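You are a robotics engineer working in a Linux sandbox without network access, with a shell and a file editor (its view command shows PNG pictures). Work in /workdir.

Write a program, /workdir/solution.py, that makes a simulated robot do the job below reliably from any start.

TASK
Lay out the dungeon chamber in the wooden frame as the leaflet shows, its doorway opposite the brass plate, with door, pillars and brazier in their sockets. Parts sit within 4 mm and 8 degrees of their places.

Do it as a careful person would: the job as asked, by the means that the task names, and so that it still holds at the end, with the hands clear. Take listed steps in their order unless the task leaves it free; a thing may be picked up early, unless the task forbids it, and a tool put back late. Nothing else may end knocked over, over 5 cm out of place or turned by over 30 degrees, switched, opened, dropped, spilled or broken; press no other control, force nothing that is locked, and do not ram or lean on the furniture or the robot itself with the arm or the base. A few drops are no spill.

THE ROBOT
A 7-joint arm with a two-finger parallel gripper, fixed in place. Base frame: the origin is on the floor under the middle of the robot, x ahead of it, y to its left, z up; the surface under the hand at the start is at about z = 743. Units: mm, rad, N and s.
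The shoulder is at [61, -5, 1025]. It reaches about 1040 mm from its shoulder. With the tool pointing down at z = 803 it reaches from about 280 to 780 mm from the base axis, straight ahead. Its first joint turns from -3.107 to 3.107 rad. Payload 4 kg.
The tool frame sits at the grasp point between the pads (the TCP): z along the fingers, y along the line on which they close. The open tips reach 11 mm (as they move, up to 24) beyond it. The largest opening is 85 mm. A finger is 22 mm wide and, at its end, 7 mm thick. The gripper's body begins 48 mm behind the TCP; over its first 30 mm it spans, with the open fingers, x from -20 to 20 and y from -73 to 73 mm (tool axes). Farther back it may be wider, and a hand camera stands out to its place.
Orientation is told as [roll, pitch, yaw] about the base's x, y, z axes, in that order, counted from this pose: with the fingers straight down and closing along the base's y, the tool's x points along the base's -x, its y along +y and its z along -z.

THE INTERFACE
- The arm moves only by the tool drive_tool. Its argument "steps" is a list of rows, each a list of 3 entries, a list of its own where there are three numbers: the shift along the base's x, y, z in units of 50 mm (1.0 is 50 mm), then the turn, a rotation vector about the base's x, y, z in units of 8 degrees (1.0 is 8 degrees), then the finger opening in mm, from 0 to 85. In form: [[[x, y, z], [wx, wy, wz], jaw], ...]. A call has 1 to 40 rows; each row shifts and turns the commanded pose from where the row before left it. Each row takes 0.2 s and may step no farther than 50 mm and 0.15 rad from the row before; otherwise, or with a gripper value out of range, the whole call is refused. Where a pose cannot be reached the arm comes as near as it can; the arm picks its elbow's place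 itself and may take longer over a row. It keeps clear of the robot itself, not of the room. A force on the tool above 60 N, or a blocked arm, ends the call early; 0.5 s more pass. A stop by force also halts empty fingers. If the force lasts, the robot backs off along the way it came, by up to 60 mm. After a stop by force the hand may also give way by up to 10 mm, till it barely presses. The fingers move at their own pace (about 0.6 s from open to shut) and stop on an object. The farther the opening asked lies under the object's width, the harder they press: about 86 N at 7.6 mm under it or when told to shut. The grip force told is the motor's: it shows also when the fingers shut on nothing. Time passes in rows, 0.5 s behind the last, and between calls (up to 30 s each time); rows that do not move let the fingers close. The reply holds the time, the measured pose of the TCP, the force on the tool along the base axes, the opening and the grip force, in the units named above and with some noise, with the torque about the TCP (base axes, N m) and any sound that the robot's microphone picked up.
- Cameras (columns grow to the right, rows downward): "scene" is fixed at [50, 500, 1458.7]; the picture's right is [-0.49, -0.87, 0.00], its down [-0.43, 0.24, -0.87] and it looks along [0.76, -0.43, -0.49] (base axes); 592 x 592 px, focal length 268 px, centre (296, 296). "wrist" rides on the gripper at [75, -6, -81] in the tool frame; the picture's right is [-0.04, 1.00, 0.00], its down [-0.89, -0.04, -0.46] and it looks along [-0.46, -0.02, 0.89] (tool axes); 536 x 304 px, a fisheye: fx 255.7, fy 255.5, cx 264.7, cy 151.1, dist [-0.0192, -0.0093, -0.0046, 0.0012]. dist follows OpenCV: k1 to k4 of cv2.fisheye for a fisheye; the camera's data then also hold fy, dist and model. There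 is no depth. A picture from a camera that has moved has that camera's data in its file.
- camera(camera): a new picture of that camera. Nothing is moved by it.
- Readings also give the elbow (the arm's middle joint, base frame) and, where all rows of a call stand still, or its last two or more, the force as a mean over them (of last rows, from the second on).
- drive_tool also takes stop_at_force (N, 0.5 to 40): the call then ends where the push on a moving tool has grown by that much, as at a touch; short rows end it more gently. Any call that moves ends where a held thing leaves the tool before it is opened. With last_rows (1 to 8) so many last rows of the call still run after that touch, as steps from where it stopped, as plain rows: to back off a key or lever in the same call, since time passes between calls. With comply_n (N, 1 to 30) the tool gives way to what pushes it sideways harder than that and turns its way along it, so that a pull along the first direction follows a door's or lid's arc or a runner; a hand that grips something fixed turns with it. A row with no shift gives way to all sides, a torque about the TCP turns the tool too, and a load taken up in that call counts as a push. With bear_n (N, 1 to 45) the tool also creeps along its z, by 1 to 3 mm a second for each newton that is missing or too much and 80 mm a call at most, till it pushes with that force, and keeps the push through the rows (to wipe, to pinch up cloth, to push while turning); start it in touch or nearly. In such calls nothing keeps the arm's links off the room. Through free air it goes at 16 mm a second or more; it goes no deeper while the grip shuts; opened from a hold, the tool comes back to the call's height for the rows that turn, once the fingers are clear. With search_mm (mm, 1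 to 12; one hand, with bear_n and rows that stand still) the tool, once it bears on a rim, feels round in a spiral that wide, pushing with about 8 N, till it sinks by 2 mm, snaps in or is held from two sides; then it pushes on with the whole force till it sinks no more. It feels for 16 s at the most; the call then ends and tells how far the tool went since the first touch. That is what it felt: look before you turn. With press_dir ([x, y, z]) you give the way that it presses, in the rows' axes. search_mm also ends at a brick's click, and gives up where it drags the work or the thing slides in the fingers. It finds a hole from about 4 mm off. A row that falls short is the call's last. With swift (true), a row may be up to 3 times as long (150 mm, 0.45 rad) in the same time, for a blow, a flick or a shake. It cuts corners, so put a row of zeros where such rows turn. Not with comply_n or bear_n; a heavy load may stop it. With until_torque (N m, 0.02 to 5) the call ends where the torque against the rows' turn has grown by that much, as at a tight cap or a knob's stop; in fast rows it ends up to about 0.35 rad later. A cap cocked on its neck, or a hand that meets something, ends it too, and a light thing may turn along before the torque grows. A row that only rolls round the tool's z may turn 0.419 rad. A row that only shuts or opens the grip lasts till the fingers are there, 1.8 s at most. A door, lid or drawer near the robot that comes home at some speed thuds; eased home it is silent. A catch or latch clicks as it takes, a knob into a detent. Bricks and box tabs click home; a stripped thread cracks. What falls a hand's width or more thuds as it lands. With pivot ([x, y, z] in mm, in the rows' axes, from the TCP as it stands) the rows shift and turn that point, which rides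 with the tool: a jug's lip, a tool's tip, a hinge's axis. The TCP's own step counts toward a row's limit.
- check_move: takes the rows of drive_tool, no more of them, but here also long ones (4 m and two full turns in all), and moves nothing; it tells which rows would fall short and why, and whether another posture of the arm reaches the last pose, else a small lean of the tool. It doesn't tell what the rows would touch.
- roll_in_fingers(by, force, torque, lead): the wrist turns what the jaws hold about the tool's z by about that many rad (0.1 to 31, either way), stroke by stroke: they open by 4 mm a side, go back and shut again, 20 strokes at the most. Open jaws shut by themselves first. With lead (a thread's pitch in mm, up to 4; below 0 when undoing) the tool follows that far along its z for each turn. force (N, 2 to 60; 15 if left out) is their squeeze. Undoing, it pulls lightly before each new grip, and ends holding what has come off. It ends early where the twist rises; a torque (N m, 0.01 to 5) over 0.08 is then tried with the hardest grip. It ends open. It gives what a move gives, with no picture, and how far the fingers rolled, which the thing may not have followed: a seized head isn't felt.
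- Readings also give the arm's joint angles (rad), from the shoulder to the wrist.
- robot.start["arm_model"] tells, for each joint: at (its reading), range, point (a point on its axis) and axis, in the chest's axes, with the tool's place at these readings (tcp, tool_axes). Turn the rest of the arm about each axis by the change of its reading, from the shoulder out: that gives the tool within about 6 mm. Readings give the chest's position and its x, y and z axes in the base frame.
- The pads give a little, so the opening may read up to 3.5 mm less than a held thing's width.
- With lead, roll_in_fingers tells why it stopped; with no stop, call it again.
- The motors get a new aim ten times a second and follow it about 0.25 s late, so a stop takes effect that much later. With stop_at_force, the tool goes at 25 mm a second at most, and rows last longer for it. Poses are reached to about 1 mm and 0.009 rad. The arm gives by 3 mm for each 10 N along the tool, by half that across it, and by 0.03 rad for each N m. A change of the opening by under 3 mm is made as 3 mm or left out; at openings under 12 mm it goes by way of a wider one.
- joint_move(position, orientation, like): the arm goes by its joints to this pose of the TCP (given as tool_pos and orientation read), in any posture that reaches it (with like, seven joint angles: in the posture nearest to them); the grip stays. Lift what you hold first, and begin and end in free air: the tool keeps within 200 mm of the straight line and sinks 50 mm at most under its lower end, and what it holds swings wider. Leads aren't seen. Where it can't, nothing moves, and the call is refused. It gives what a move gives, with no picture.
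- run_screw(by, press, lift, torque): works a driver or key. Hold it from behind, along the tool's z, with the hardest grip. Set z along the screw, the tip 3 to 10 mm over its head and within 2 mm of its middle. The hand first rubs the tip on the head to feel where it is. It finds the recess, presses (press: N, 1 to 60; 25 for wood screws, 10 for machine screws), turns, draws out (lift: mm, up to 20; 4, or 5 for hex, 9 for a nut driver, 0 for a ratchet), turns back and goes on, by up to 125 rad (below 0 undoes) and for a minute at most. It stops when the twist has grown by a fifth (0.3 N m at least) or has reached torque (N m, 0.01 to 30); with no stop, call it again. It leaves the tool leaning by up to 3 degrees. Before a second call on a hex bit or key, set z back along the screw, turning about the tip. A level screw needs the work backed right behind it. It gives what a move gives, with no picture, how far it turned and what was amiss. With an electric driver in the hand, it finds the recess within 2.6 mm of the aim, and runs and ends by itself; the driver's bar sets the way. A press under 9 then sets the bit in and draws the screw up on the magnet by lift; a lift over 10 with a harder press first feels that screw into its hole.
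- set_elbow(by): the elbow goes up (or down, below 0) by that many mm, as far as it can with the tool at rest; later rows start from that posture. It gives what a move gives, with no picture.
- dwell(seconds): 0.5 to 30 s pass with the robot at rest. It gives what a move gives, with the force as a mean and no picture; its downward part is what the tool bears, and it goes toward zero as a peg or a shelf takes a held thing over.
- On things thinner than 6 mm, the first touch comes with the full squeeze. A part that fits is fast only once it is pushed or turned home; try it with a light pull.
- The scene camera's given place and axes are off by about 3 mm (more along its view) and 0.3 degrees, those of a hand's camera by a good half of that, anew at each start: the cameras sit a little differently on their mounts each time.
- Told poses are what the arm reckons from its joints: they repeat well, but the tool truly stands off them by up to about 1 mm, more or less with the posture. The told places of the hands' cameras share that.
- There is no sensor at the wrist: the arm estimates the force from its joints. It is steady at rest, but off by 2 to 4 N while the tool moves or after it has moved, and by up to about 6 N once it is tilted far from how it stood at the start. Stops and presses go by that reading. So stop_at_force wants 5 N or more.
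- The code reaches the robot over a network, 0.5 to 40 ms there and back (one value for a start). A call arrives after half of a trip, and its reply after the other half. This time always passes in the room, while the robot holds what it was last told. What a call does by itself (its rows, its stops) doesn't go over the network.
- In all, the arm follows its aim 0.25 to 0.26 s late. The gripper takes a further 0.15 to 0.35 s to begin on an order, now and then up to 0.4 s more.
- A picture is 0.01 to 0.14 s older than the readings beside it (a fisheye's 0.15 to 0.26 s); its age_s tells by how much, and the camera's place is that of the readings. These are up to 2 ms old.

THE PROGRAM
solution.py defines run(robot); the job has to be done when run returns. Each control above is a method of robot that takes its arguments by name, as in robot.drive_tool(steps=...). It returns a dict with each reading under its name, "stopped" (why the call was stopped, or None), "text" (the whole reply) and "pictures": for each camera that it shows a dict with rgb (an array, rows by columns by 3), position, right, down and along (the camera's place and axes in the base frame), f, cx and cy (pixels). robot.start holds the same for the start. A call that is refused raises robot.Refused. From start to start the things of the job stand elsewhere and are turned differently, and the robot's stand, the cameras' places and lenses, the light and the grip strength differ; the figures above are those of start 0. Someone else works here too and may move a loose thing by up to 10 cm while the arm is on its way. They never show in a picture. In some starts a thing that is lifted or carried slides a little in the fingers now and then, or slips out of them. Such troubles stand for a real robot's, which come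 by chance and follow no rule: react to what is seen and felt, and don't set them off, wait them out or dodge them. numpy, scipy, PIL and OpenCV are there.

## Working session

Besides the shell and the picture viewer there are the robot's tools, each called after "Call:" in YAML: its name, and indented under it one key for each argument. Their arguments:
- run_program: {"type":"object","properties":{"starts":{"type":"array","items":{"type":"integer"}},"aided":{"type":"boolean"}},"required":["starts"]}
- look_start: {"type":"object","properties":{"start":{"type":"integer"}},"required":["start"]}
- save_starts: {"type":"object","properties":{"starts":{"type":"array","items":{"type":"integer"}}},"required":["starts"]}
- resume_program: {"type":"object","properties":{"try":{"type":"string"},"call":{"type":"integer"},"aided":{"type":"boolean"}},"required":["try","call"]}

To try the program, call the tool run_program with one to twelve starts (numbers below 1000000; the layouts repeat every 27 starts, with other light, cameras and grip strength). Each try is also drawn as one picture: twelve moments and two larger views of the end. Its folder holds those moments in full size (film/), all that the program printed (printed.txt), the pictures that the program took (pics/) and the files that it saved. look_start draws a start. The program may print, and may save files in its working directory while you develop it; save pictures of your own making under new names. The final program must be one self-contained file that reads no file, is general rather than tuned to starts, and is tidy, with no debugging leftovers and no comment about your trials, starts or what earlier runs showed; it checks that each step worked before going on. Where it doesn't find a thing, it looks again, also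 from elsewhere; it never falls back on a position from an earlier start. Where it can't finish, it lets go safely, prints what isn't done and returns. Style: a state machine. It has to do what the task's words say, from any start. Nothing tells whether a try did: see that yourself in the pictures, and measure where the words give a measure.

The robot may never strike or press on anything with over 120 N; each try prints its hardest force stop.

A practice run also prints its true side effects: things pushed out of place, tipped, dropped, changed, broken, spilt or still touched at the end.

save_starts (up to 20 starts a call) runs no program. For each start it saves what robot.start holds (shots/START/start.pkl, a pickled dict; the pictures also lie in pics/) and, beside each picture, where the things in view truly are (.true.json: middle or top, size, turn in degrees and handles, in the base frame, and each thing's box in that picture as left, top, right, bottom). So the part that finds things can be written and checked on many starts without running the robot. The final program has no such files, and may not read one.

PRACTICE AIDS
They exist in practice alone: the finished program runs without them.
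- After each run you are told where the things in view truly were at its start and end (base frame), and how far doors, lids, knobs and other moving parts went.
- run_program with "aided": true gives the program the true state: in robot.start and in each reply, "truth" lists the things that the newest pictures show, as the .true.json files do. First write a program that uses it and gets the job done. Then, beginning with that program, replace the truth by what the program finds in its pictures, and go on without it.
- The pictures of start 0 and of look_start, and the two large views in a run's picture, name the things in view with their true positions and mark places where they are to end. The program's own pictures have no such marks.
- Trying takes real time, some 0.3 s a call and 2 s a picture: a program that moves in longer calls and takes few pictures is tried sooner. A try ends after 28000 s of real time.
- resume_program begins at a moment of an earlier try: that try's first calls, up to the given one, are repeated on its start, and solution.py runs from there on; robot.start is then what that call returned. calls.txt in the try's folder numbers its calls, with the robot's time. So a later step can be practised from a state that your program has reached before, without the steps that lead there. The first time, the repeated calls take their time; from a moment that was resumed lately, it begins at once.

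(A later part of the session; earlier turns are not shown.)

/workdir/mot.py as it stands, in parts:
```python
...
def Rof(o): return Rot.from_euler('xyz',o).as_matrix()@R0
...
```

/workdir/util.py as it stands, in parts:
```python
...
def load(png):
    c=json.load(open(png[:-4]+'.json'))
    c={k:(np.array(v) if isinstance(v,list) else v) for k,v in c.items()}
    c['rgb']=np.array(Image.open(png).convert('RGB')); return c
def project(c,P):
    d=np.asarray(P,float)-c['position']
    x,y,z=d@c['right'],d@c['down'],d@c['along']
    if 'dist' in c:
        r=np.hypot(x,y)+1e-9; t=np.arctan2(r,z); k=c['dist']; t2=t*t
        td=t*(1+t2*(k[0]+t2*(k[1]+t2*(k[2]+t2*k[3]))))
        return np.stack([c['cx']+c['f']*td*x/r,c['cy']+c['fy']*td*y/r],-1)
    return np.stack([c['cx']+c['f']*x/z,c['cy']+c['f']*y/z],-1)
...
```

View /workdir/pics/a.png

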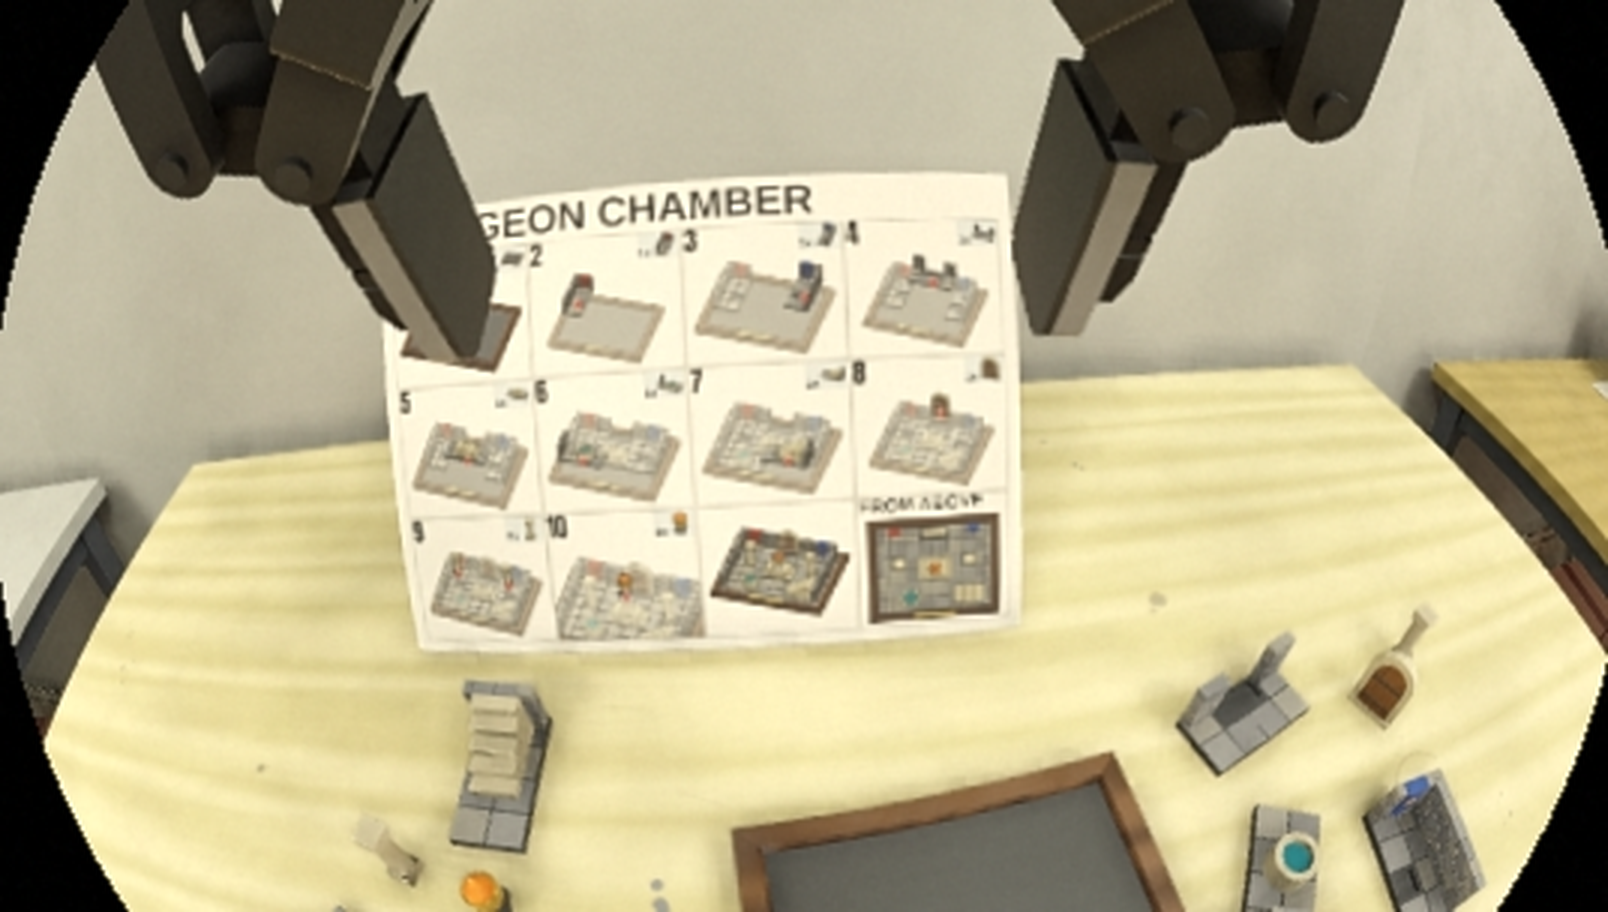

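View /workdir/runs/003_start0/film.png

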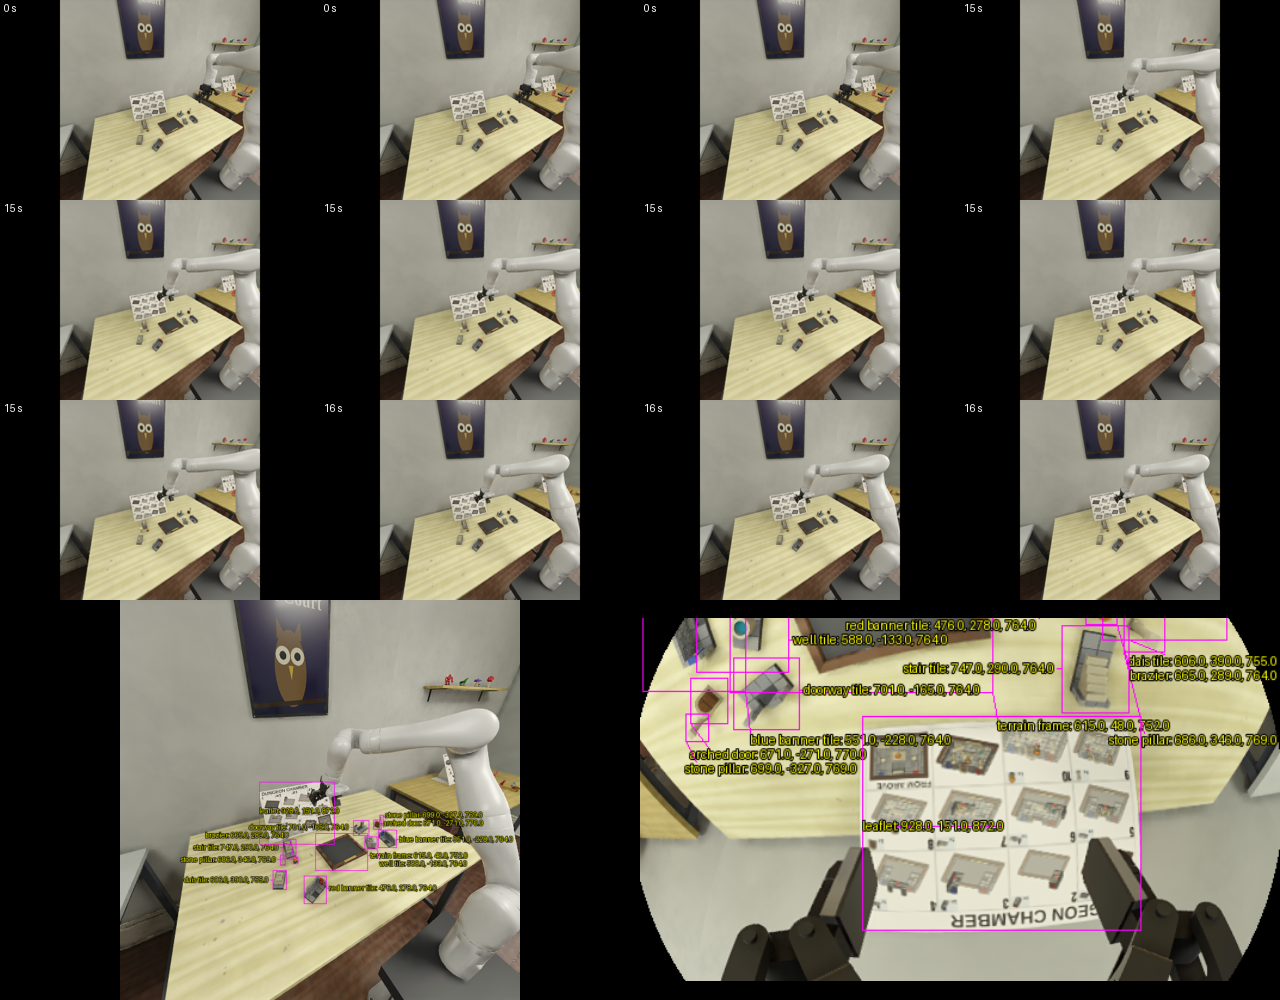

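```bash
cd /workdir; python3 -c "
from PIL import Image
W=Image.new('RGB',(536*3,304*4))
for i,s in enumerate(range(12)):
    W.paste(Image.open(f'/workdir/shots/{s}/pics/000_wrist.png'),(536*(i%3),304*(i//3)))
W.save('/workdir/pics/m.png')
"
python3 -c "
import pickle,numpy as np
from mot import *
for s in range(12):
    d=pickle.load(open(f'shots/{s}/start.pkl','rb')); w=d['pictures']['wrist']; R=Rof(d['orientation'])
    print(s,(R.T@(w['position']-d['tool_pos'])).round(1),(R.T@w['along']).round(3),(R.T@w['right']).round(3),w['f'],w['cx'],w['cy'],w['dist'])
"
```

```text
0 [ 74.3  -6.4 -81.9] [-0.462 -0.025  0.886] [-0.045  0.999  0.004] 255.7 264.7 151.1 [-0.0192 -0.0093 -0.0046  0.0012]
1 [ 77.2   0.7 -85.8] [-0.481  0.015  0.877] [ 0.006  1.    -0.014] 258.7 271.4 154.9 [-0.0317 -0.0076 -0.0051  0.0013]
2 [ 78.6  -3.  -83.7] [-0.384  0.002  0.923] [-0.015  1.    -0.009] 264.3 274.0 143.6 [-0.0284 -0.0084 -0.0024  0.0012]
3 [ 77.2  -0.1 -88.1] [-0.388  0.002  0.922] [0.05  0.999 0.019] 270.9 274.5 157.0 [-0.0016 -0.0079 -0.004   0.0016]
4 [ 81.2  -3.4 -81.8] [-0.434 -0.066  0.898] [0.043 0.995 0.094] 253.0 273.1 143.5 [-0.0163  0.     -0.0022  0.0016]
5 [ 76.5   5.2 -82.2] [-0.366 -0.014  0.931] [-0.016  1.     0.009] 251.6 280.2 149.4 [-0.0344  0.0013 -0.0022  0.0011]
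6 [ 80.3   1.  -86.8] [-0.363  0.021  0.932] [ 0.03   1.    -0.011] 268.9 265.9 154.4 [-0.0152 -0.0008 -0.0011  0.0011]
7 [ 83.2   3.  -86.6] [-0.439 -0.013  0.898] [0.037 0.999 0.033] 276.7 262.0 144.2 [-0.0164 -0.0111 -0.      0.001 ]
8 [ 76.5   2.8 -82. ] [-0.417  0.029  0.908] [-0.067  0.996 -0.063] 252.9 266.7 156.7 [-0.0052  0.0092 -0.0047  0.0012]
9 [ 80.8   4.4 -86.2] [-0.388  0.035  0.921] [ 0.025  0.999 -0.027] 275.2 272.1 157.5 [-0.031  -0.0022 -0.0018  0.0013]
10 [ 75.1  -1.3 -88.4] [-0.443  0.001  0.896] [0.026 1.    0.012] 261.9 263.3 158.4 [-0.0176 -0.0039 -0.0018  0.0007]
11 [ 75.9  -1.7 -84.8] [-0.471  0.028  0.882] [-0.018  0.999 -0.041] 270.4 259.3 150.2 [-0.0132 -0.0153 -0.0063  0.0014]
```

View /workdir/pics/m.png

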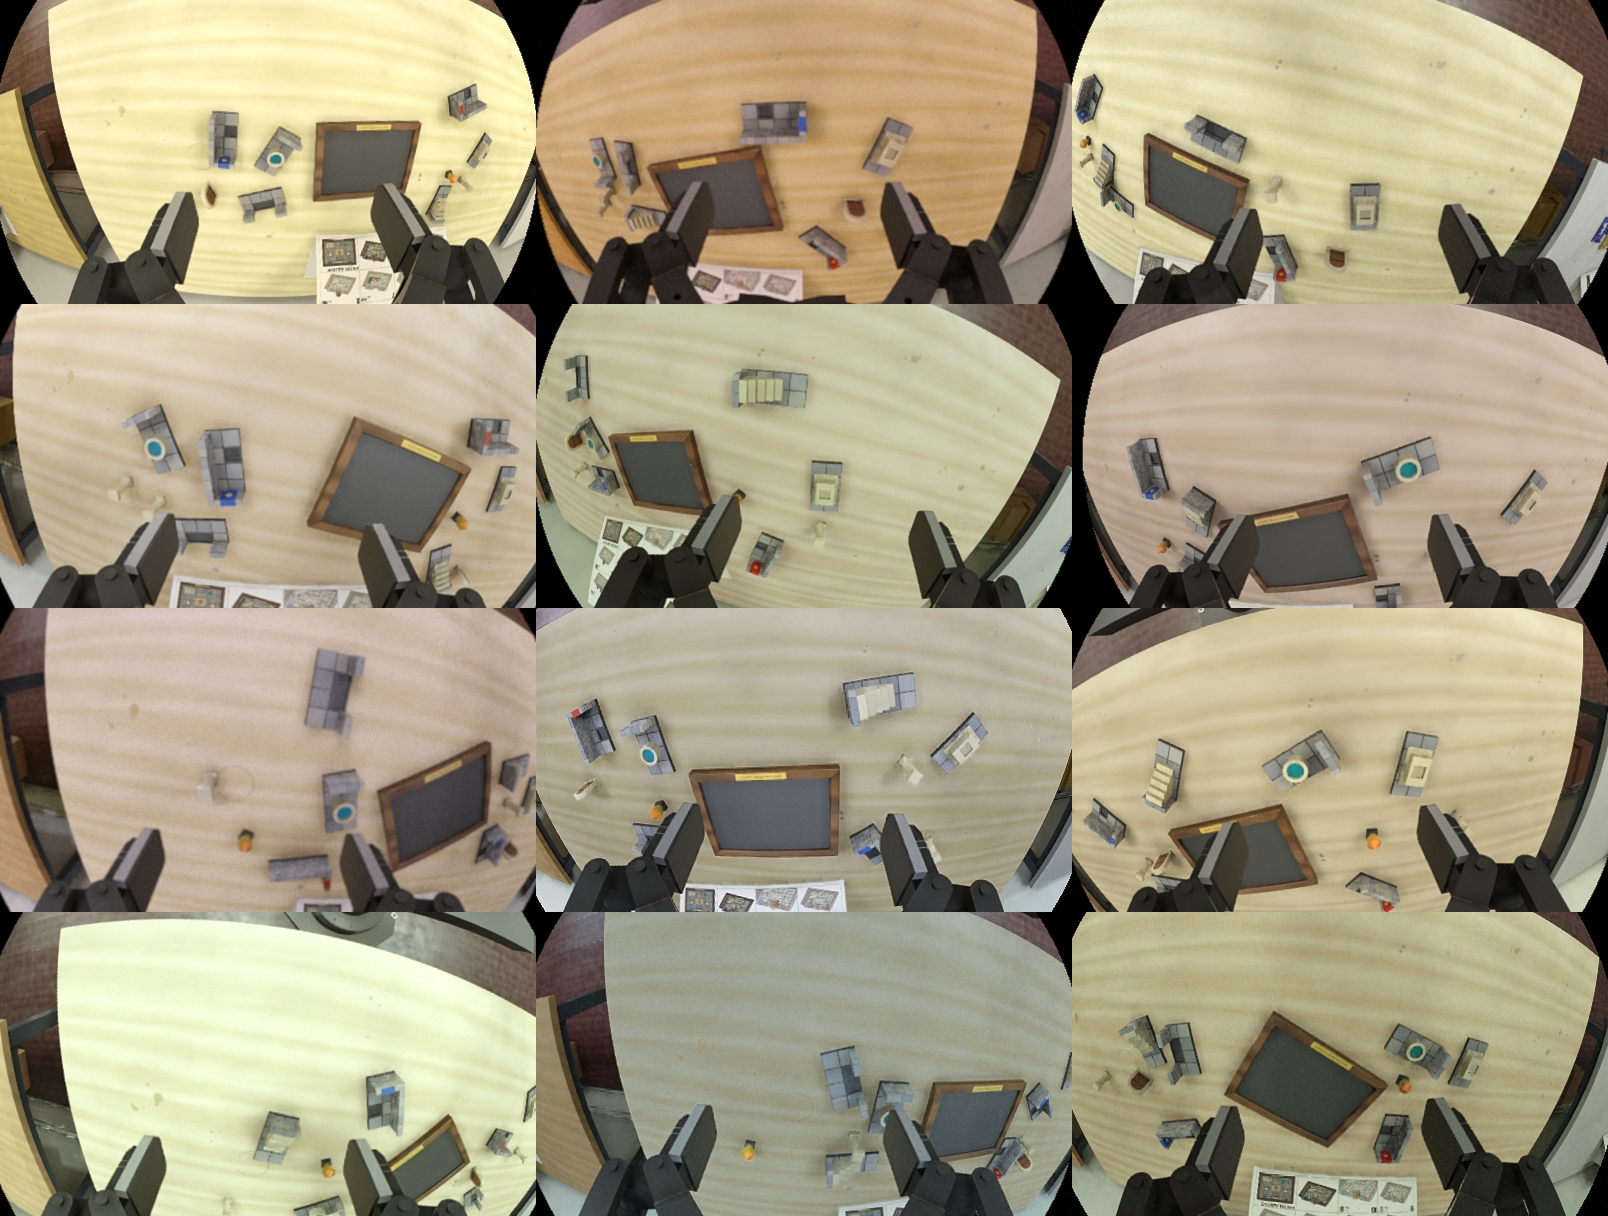

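```bash
cd /workdir; cat > mot.py <<'E'
import numpy as np, pickle
from scipy.spatial.transform import Rotation as Rot
R0=np.diag([-1.,1,-1])
def Rof(o): return Rot.from_euler('xyz',o).as_matrix()@R0
def oof(R): return Rot.from_matrix(R@R0.T).as_euler('xyz').tolist()
def Rp(psi,pitch): return Rof([0,pitch,psi-np.pi])
SH=np.array([61,0,1025.])
class M:
    def __init__(s,robot):
        s.r=robot; s.last=robot.start
        s.p=np.array(robot.start['tool_pos']); s.R=Rof(robot.start['orientation']); s.jaw=85
        w=robot.start['pictures']['wrist']
        s.cp=s.R.T@(np.array(w['position'])-s.p); s.cR=s.R.T@np.stack([w['right'],w['down'],w['along']],1)
        s.psi=np.pi*np.sign(robot.start['joint angles'][6]); s.pitch=0; s.log=[]
    def rows(s,p,psi,pitch,step=45):
        d=np.array(p)-s.p
        n=int(max(1,np.ceil(np.linalg.norm(d)/step),np.ceil(np.hypot(psi-s.psi,pitch-s.pitch)/0.13)))
        rows=[];R=s.R
        for i in range(1,n+1):
            Rn=Rp(s.psi+(psi-s.psi)*i/n,s.pitch+(pitch-s.pitch)*i/n)
            rows.append([(d/n/50).tolist(),(np.degrees(Rot.from_matrix(Rn@R.T).as_rotvec())/8).tolist(),s.jaw]);R=Rn
        return rows
    def ok(s,p,psi,pitch):
        w=np.array(p)-Rp(psi,pitch)[:,2]*309.5
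        return 280<np.linalg.norm(w-SH)<722
    def go(s,p,psi,pitch=0,step=45,**k):
        rows=s.rows(p,psi,pitch,step)
        for i in range(0,len(rows),40):
            s.last=s.r.drive_tool(steps=rows[i:i+40],**k)
        s.p=np.array(p,float); s.R=Rp(psi,pitch); s.psi=psi; s.pitch=pitch
        if s.last['stopped'] or np.linalg.norm(s.p-s.last['tool_pos'])>5:
            print('SHORT',s.p,s.last['text']); s.sync()
        return s.last
    def sync(s):
        s.p=np.array(s.last['tool_pos']); s.R=Rof(s.last['orientation'])
    def aim(s,target,psi,pitch,dist,up=0.15):
        d=s.cR@np.array([0,-np.sin(up),np.cos(up)])
        return np.array(target)-Rp(psi,pitch)@(d*dist+s.cp)
    def snap(s,tag):
        a=s.last
        b=s.r.dwell(seconds=0.5)
        r=s.r.camera(camera='wrist')
        s.log.append(dict(tag=tag,pic=r['pictures']['wrist'],cmd=(s.p.copy(),s.R.copy()),a={k:v for k,v in a.items() if k!='pictures'},b=b,truth=r.get('truth')))
        return r
E
cat mot.py > solution.py; cat >> solution.py <<'E'
def run(robot):
    m=M(robot)
    T=robot.start['truth']; z0=T[0]['foot_top_z'][0]
    f=T[0]['centre']
    m.go([f[0]-60,f[1],z0+300],m.psi,-0.3)
    r=m.snap('over')
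    L=[t for t in r['truth'] if t['name']=='leaflet'][0]; print(L)
    a=np.radians(L['yaw']); ex=np.array([np.cos(a),np.sin(a),0]); back=np.array([-np.sin(a),np.cos(a),0]); up=back*np.sin(.6)+np.array([0,0,np.cos(.6)])
    psi=m.psi+a+np.pi/2
    for v in (85,-10,-100):
        for u in (-140,-50,50,140)[::1 if v!=-10 else -1]:
            p=m.aim(np.array(L['centre'])+ex*u+up*v,psi,-0.5,200,0.1)
            if m.ok(p,psi,-.5): m.go(p,psi,-.5); m.snap('leaf')
    m.go([f[0]-60,f[1],z0+200],m.psi,0)
    sg=np.sign(m.psi)
    for t in T:
        if t['name']=='leaflet': continue
        c=np.array(t['centre']); az=np.arctan2(c[1],c[0]-61)
        for d in np.array([2.75,1.65,.55,-.55,-1.65,-2.75])*sg:
            for pitch,dist in ((0.2,185),(-0.4,160)):
                if 'frame' in t['name']: dist=260
                p=m.aim(c,az+d,pitch,dist,0.1)
                cam=p+Rp(az+d,pitch)@m.cp
                if p[2]<z0+72: p[2]=z0+72
                if max((q-L['centre'])@(back*np.cos(.6)-np.array([0,0,np.sin(.6)])) for q in (p,cam))>-90 and abs((cam-L['centre'])@ex)<300: continue
                if m.ok(p,az+d,pitch):
                    if pitch>0 or m.pitch<=0: m.go([*m.p[:2],z0+120],m.psi,m.pitch);m.go([*p[:2],max(p[2],z0+120)],az+d,pitch)
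                    m.go(p,az+d,pitch); m.snap(t['name'])
        sg=-sg
    pickle.dump(m.log,open('log.pkl','wb'))
E
```

```text
(no output)
```

Call:
run_program:
  starts: [7]
  aided: true

```text
start 7: the program crashed; ended at 108 s after 105 calls; force stops 0; side effects: none; picture: runs/004_start7/film.png
truly, at the start (base frame, mm): terrain frame middle [676.0, 133.0, 753.0], turned -84.0 degrees; red banner tile middle [521.0, -197.0, 767.0], turned 104.0 degrees; blue banner tile middle [746.0, 337.0, 767.0], turned 130.0 degrees; doorway tile middle [765.0, -119.0, 767.0], turned -85.0 degrees; dais tile middle [521.0, 450.0, 756.0], turned -38.0 degrees; well tile middle [553.0, -67.0, 767.0], turned 12.0 degrees; stair tile middle [454.0, 295.0, 767.0], turned -76.0 degrees; arched door middle [650.0, -264.0, 773.0], turned 108.0 degrees; stone pillar middle [557.0, 352.0, 772.0], turned -112.0 degrees; stone pillar middle [738.0, 454.0, 772.0], turned -53.0 degrees; brazier middle [679.0, -79.0, 767.0], turned -69.0 degrees
truly, at the end (base frame, mm): terrain frame middle [676.0, 133.0, 753.0], turned -84.0 degrees; red banner tile middle [521.0, -197.0, 767.0], turned 104.0 degrees; blue banner tile middle [746.0, 337.0, 767.0], turned 130.0 degrees; doorway tile middle [765.0, -119.0, 767.0], turned -85.0 degrees; dais tile middle [521.0, 450.0, 756.0], turned -38.0 degrees; well tile middle [553.0, -67.0, 767.0], turned 12.0 degrees; stair tile middle [454.0, 295.0, 767.0], turned -76.0 degrees; arched door middle [650.0, -264.0, 773.0], turned 108.0 degrees; stone pillar middle [557.0, 352.0, 772.0], turned -112.0 degrees; stone pillar middle [738.0, 454.0, 772.0], turned -53.0 degrees; brazier middle [679.0, -79.0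, 767.0], turned -69.0 degrees; leaflet middle [984.0, 113.0, 869.0], turned -79.0 degrees
{'name': 'leaflet', 'centre': [984.0, 113.0, 869.0], 'size': [399.0, 183.0, 252.0], 'yaw': -79.0, 'tilt': 0, 'foot_top_z': [743.0, 995.0]}
SHORT [727.11452035 306.62130766 863.        ] clock: 108.3
tool_pos: [742.2, 327.0, 863.5]
orientation: [0.005, -0.222, -0.569]
force: [1.4, 0.0, -1.1]
moment: [0.22, 0.3, 0.09]
width: 85.2
grip_force: 0.1
joint angles: [0.518, 1.379, -0.696, 0.033, 0.89, 1.632, 2.054]
elbow: [421.1, 199.0, 1109.0]
out of reach, approached as far as the arm can: row 6 (row 6: joint 4 at its end (1 is at the shoulder); short by 1.0 mm and 0.105 rad)
joints allow a turn about the tool's z of: [5.061, -1.047]
chest position: [0.0, -0.1, 1024.8]
chest axes: [[1.0, 0.0, 0.0], [0.0, 1.0, 0.0], [0.0, 0.0, 1.0]]
Traceback (most recent call last):
  File "solution.py", line 72, in run
    m.go(p,az+d,pitch); m.snap(t['name'])
    ~~~~^^^^^^^^^^^^^^
  File "solution.py", line 29, in go
    s.last=s.r.drive_tool(steps=rows[i:i+40],**k)
           ~~~~~~~~~~~~~~^^^^^^^^^^^^^^^^^^^^^^^^
Refused: row 1 steps farther than a row can; nothing moved
```

```bash
cd /workdir; ls runs/004_start7/pics | grep png | tr '\n' ' '; python3 - <<'E'
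from util import *
import glob
fs=sorted(glob.glob('runs/004_start7/pics/*wrist.png'))[2:14]
a=np.radians(-79); ex=np.array([np.cos(a),np.sin(a),0]); back=np.array([-np.sin(a),np.cos(a),0]); tl=.61; up=back*np.sin(tl)+np.array([0,0,np.cos(tl)])
C=np.array([984,113,869.])
U,V=np.meshgrid(np.arange(-200,200,.25),np.arange(150,-150,-.25))
P=C+U[...,None]*ex+V[...,None]*up
best=np.full(U.shape,1e9);out=np.zeros(U.shape+(3,),np.uint8)
for f in fs:
    c=load(f); uv=project(c,P).astype(np.float32)
    im=cv2.remap(c['rgb'],uv[...,0],uv[...,1],cv2.INTER_CUBIC)
    d=np.hypot(uv[...,0]-262,uv[...,1]-115); m=d<best; best[m]=d[m]; out[m]=im[m]
Image.fromarray(out).save('pics/a.png')
E
```

```text
000_scene.png 000_wrist.png 003_wrist.png 007_wrist.png 010_wrist.png 014_wrist.png 021_wrist.png 027_wrist.png 030_wrist.png 037_wrist.png 043_wrist.png 049_wrist.png 052_wrist.png 058_wrist.png 064_wrist.png 067_wrist.png 073_wrist.png 077_wrist.png 083_wrist.png 086_wrist.png 092_wrist.png 095_wrist.png 101_wrist.png 105_wrist.png 111_wrist.png 114_wrist.png 120_wrist.png 
```

View /workdir/pics/a.png

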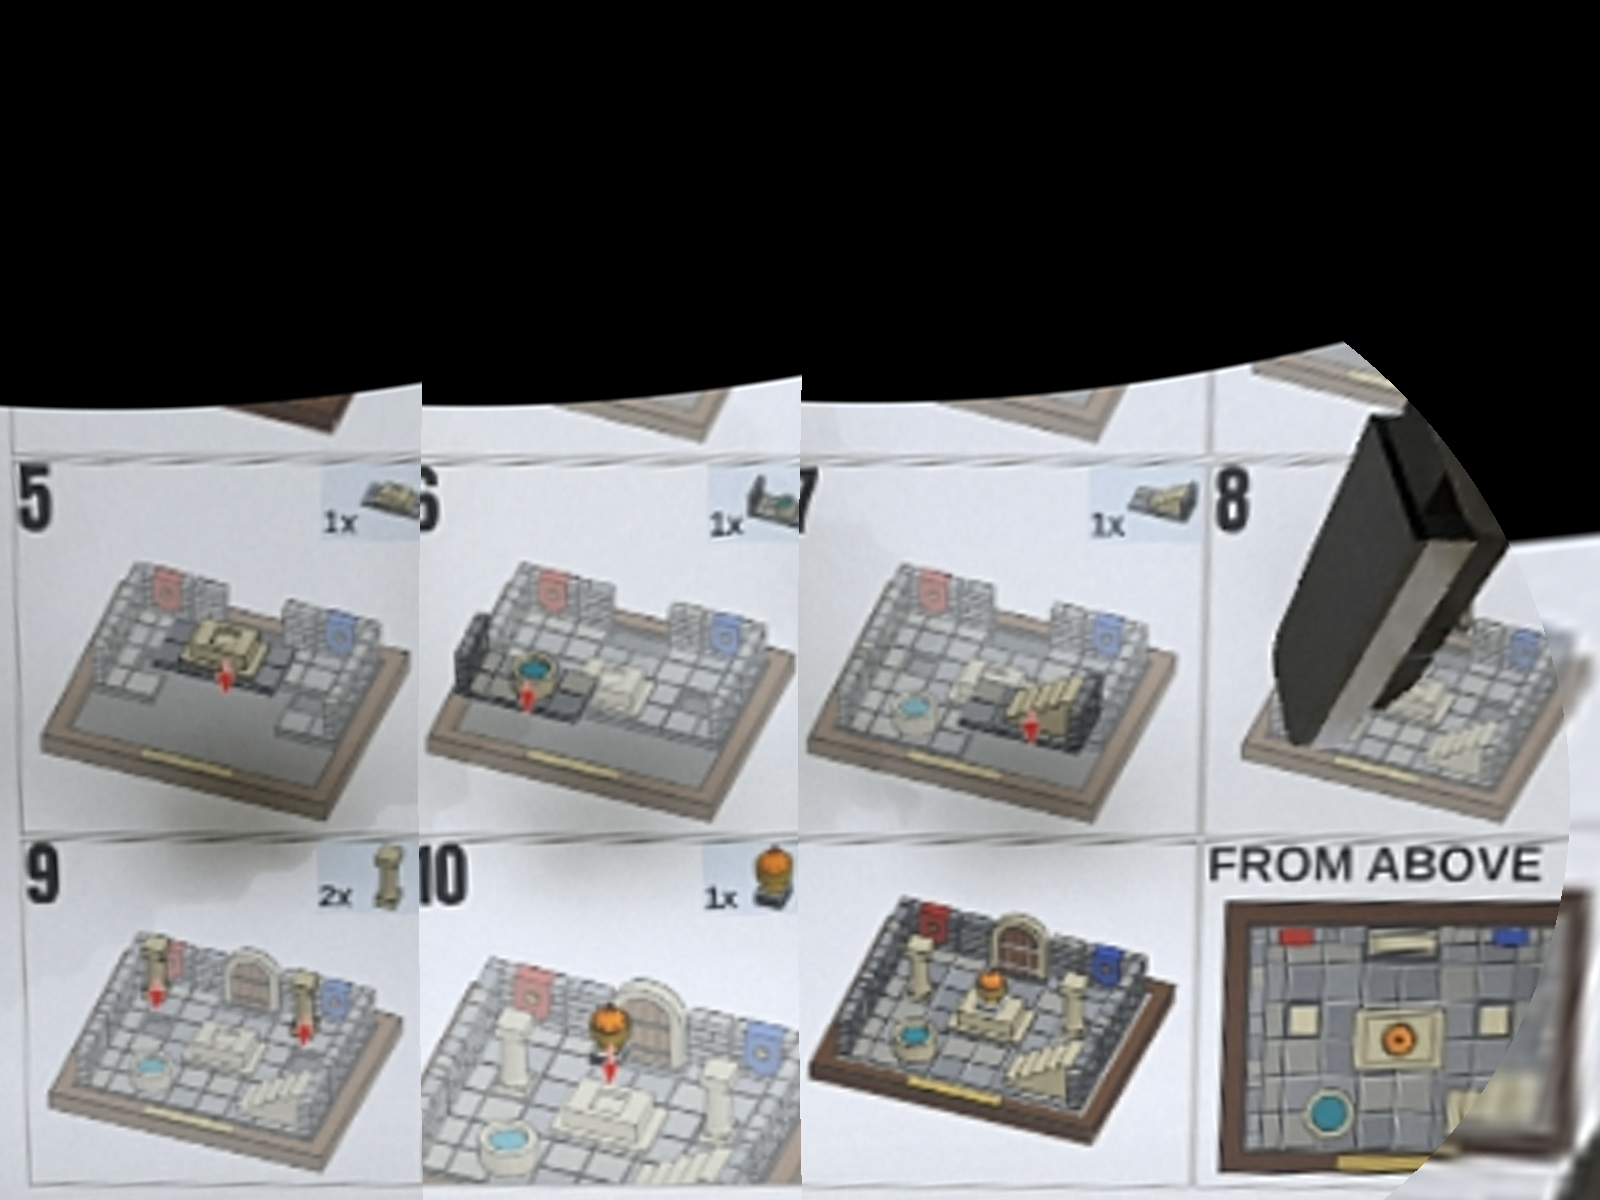

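```bash
cd /workdir; python3 - <<'E'
s=open('mot.py').read()
s=s.replace("""        s.p=np.array(s.last['tool_pos']); s.R=Rof(s.last['orientation'])
    def aim""","""        s.p=np.array(s.last['tool_pos']); s.R=Rof(s.last['orientation']); o=s.last['orientation']
        s.pitch=o[1]; s.psi+=(o[2]+np.pi-s.psi+np.pi)%(2*np.pi)-np.pi
    def aim""").replace("/0.13)))","/0.11)))")
open('mot.py','w').write(s)
E
cat mot.py > solution.py; cat >> solution.py <<'E'
def run(robot):
  m=M(robot)
  try:
    T=robot.start['truth']; z0=T[0]['foot_top_z'][0]
    f=T[0]['centre']
    m.go([f[0]-60,f[1],z0+300],m.psi,-0.3)
    r=m.snap('over')
    L=[t for t in r['truth'] if t['name']=='leaflet'][0]
    a=np.radians(L['yaw']); ex=np.array([np.cos(a),np.sin(a),0]); back=np.array([-np.sin(a),np.cos(a),0])
    m.go([f[0]-60,f[1],z0+200],m.psi,0)
    sg=np.sign(m.psi)
    for t in T:
        if t['name']=='leaflet': continue
        c=np.array(t['centre']); az=np.arctan2(c[1],c[0]-61)
        if np.hypot(c[1],c[0]-61)>700: continue
        for d in np.array([2.75,1.65,.55,-.55,-1.65,-2.75])*sg:
            for pitch,dist in ((0.2,185),(-0.4,160)):
                if 'frame' in t['name']: dist=260
                p=m.aim(c,az+d,pitch,dist,0.1)
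                cam=p+Rp(az+d,pitch)@m.cp
                if p[2]<z0+85: p[2]=z0+85
                if max((q-L['centre'])@(back*np.cos(.6)-np.array([0,0,np.sin(.6)])) for q in (p,cam))>-90 and abs((cam-L['centre'])@ex)<300: continue
                if m.ok(p,az+d,pitch):
                    m.go((m.p+p)/2+[0,0,30],(m.psi+az+d)/2,(m.pitch+pitch)/2)
                    m.go(p,az+d,pitch); m.snap(t['name'])
        sg=-sg
  finally:
    pickle.dump(m.log,open('log.pkl','wb'))
E
```

```text
(no output)
```

Call:
run_program:
  starts: [7,8]
  aided: true

```text
start 7: the program ran to its end; ended at 340 s after 324 calls; force stops 0; side effects: none; picture: runs/005_start7/film.png
truly, at the start (base frame, mm): terrain frame middle [676.0, 133.0, 753.0], turned -84.0 degrees; red banner tile middle [521.0, -197.0, 767.0], turned 104.0 degrees; blue banner tile middle [746.0, 337.0, 767.0], turned 130.0 degrees; doorway tile middle [765.0, -119.0, 767.0], turned -85.0 degrees; dais tile middle [521.0, 450.0, 756.0], turned -38.0 degrees; well tile middle [553.0, -67.0, 767.0], turned 12.0 degrees; stair tile middle [454.0, 295.0, 767.0], turned -76.0 degrees; arched door middle [650.0, -264.0, 773.0], turned 108.0 degrees; stone pillar middle [557.0, 352.0, 772.0], turned -112.0 degrees; stone pillar middle [738.0, 454.0, 772.0], turned -53.0 degrees; brazier middle [679.0, -79.0, 767.0], turned -69.0 degrees
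truly, at the end (base frame, mm): terrain frame middle [676.0, 133.0, 753.0], turned -84.0 degrees; red banner tile middle [521.0, -197.0, 767.0], turned 104.0 degrees; blue banner tile middle [746.0, 337.0, 767.0], turned 130.0 degrees; doorway tile middle [765.0, -119.0, 767.0], turned -85.0 degrees; dais tile middle [521.0, 450.0, 756.0], turned -38.0 degrees; well tile middle [553.0, -67.0, 767.0], turned 12.0 degrees; stair tile middle [454.0, 295.0, 767.0], turned -76.0 degrees; arched door middle [650.0, -264.0, 773.0], turned 108.0 degrees; stone pillar middle [557.0, 352.0, 772.0], turned -112.0 degrees; stone pillar middle [738.0, 454.0, 772.0], turned -53.0 degrees; brazier middle [679.0, -79.0, 767.0], turned -69.0 degrees; leaflet middle [984.0, 113.0, 869.0], turned -79.0 degrees

start 8: the program ran to its end; ended at 390 s after 384 calls; force stops 0; side effects: none; picture: runs/005_start8/film.png
truly, at the start (base frame, mm): terrain frame middle [625.0, 89.0, 750.0], turned -79.0 degrees; red banner tile middle [743.0, 336.0, 763.0], turned -40.0 degrees; blue banner tile middle [531.0, -238.0, 763.0], turned -43.0 degrees; doorway tile middle [730.0, -146.0, 763.0], turned -94.0 degrees; dais tile middle [463.0, 401.0, 753.0], turned -13.0 degrees; well tile middle [440.0, 230.0, 763.0], turned -64.0 degrees; stair tile middle [433.0, -1.0, 763.0], turned -30.0 degrees; arched door middle [627.0, -102.0, 770.0], turned -74.0 degrees; stone pillar middle [573.0, 491.0, 769.0], turned -44.0 degrees; stone pillar middle [654.0, -173.0, 769.0], turned -118.0 degrees; brazier middle [586.0, 333.0, 763.0], turned -95.0 degrees
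truly, at the end (base frame, mm): terrain frame middle [625.0, 89.0, 750.0], turned -79.0 degrees; red banner tile middle [743.0, 336.0, 763.0], turned -40.0 degrees; blue banner tile middle [531.0, -238.0, 763.0], turned -43.0 degrees; doorway tile middle [730.0, -146.0, 763.0], turned -94.0 degrees; dais tile middle [463.0, 401.0, 753.0], turned -13.0 degrees; well tile middle [440.0, 230.0, 763.0], turned -64.0 degrees; stair tile middle [433.0, -1.0, 763.0], turned -30.0 degrees; arched door middle [627.0, -102.0, 770.0], turned -74.0 degrees; stone pillar middle [573.0, 491.0, 769.0], turned -44.0 degrees; stone pillar middle [654.0, -173.0, 769.0], turned -118.0 degrees; brazier middle [586.0, 333.0, 763.0], turned -95.0 degrees; leaflet middle [935.0, 27.0, 871.0], turned -94.0 degrees
```

```bash
cd /workdir; cat > mont.py <<'E'
from util import *
import sys
def virt(c,C,half,n):
    a=C-c['position']; D=np.linalg.norm(a); a/=D; r=np.cross(a,[0,0,1]); r/=np.linalg.norm(r); d=np.cross(a,r)
    U,V=np.meshgrid(np.linspace(-half,half,n),np.linspace(-half,half,n))
    uv=project(c,C+U[...,None]*r+V[...,None]*d).astype(np.float32)
    return cv2.remap(c['rgb'],uv[...,0],uv[...,1],cv2.INTER_LANCZOS4)
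def views(run,name):
    L=pickle.load(open(f'runs/{run}/log.pkl','rb')); out=[]
    for l in L:
        if l['tag'].startswith(name):
            ts=[t for t in l['truth'] if t['name']==l['tag']]
            t=min(ts,key=lambda t:np.linalg.norm(np.array(t['centre'])-l['cmd'][0]))
            out.append((l['pic'],t))
    return out
def grid(ims,w):
    while len(ims)%w: ims.append(ims[0]*0)
    return np.vstack([np.hstack(ims[i:i+w]) for i in range(0,len(ims),w)])
if __name__=='__main__':
    ims=[]
    for spec in sys.argv[2:]:
        run,name,half,idx=spec.split(':'); V=views(run,name); print(name,len(V))
        for i in map(int,idx.split(',')):
            if i<len(V): ims.append(virt(V[i][0],np.array(V[i][1]['centre']),float(half),390))
    Image.fromarray(grid(ims,4)).save(sys.argv[1])
E
python3 mont.py pics/a.png 005_start7:red:66:0,1,3,4,5,7,9,10 005_start8:blue:66:0,3,4,9
python3 mont.py pics/b.png 005_start8:doorway:66:0,1,2,4 005_start8:dais:66:0,1,3,5 005_start8:well:66:0,1,3,5 005_start8:stair:66:0,1,3,7
python3 mont.py pics/c.png 005_start8:arched:40:0,1,3,5 005_start8:stone:40:0,1,3,8 005_start8:braz:35:0,1,3,5
python3 - <<'E'
import pickle,numpy as np
from mot import *
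L=pickle.load(open('runs/005_start8/log.pkl','rb'))
for l in L[::6]:
    print((l['a']['tool_pos']-l['cmd'][0]).round(1),(l['b']['tool_pos']-l['cmd'][0]).round(1),Rot.from_matrix(Rof(l['b']['orientation'])@l['cmd'][1].T).as_rotvec().round(3),l['b']['force'], (Rof(l['b']['orientation']).T@(l['pic']['position']-l['b']['tool_pos'])).round(1))
E
```

```text
red 12
blue 12
doorway 8
dais 12
well 12
stair 11
arched 12
stone 9
braz 9
[0.  0.1 0. ] [0. 0. 0.] [-0.003  0.002 -0.003] [-1.5, -1.6, -1.7] [ 76.9   2.8 -82. ]
[1.8 0.5 0. ] [1.9 0.5 0.4] [-0.003  0.005 -0.   ] [-1.3, -1.1, 0.4] [ 76.5   2.7 -81.7]
[ 1.9 -0.4 -0.1] [ 2.  -0.3 -0.8] [0.005 0.002 0.004] [-1.0, 0.2, 0.0] [ 76.8   2.8 -81.6]
[ 1.6  0.2 -0.1] [ 1.4  0.5 -0.2] [ 0.    -0.    -0.001] [-0.1, -1.0, 1.2] [ 76.7   3.  -81.8]
[-0.3  1.   0.5] [-0.2  1.1  0.6] [-0.001 -0.003 -0.003] [-1.5, -1.6, 1.5] [ 76.6   2.6 -81.7]
[-0.1  0.9 -0.9] [ 0.   0.8 -0.7] [ 0.    -0.001  0.001] [0.0, -0.5, -0.4] [ 76.6   2.9 -82. ]
[ 0.3 -0.6 -0.3] [ 0.2 -0.6 -0.3] [-0.003 -0.001  0.001] [-0.3, 0.5, 1.1] [ 76.5   2.9 -81.9]
[ 1.   0.5 -0.5] [ 1.   0.6 -0.5] [-0.     0.001  0.002] [-2.5, 0.3, -1.0] [ 76.8   2.9 -81.6]
[ 0.6  1.  -0.3] [ 0.6  0.8 -0.7] [-0.001 -0.002  0.001] [-0.7, -0.5, -0.3] [ 76.7   2.8 -81.9]
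[ 0.6  0.6 -0.1] [ 1.   0.6 -0.6] [-0.001  0.003  0.003] [-1.4, -0.7, 0.5] [ 76.5   3.  -81.8]
[ 0.1  0.2 -1.2] [ 0.1  0.3 -0.8] [ 0.001 -0.003  0.002] [-1.2, -1.1, 0.2] [ 76.5   3.  -81.9]
[ 0.5 -0.3 -0.4] [ 0.3 -0.5 -0.7] [ 0.005 -0.001 -0.002] [-0.1, 0.8, 0.8] [ 76.6   2.8 -82.2]
[-0.3 -1.5 -0.4] [-0.2 -1.4 -0.5] [-0.003 -0.006  0.003] [-1.0, 0.7, 0.1] [ 76.8   2.6 -81.9]
[-0.  -1.1 -0.7] [-0.1 -0.8 -0.3] [0.003 0.    0.001] [-0.8, 1.1, -0.3] [ 76.6   2.4 -81.6]
[ 0.5 -0.2  0.4] [ 0.3 -0.4  0.2] [ 0.004 -0.003  0.001] [0.5, -0.1, -0.1] [ 76.6   3.  -81.9]
[ 0.7  0.1 -0.3] [ 0.8  0.1 -0.4] [0.006 0.002 0.002] [-0.5, 0.3, -0.1] [ 76.5   2.5 -81.8]
```

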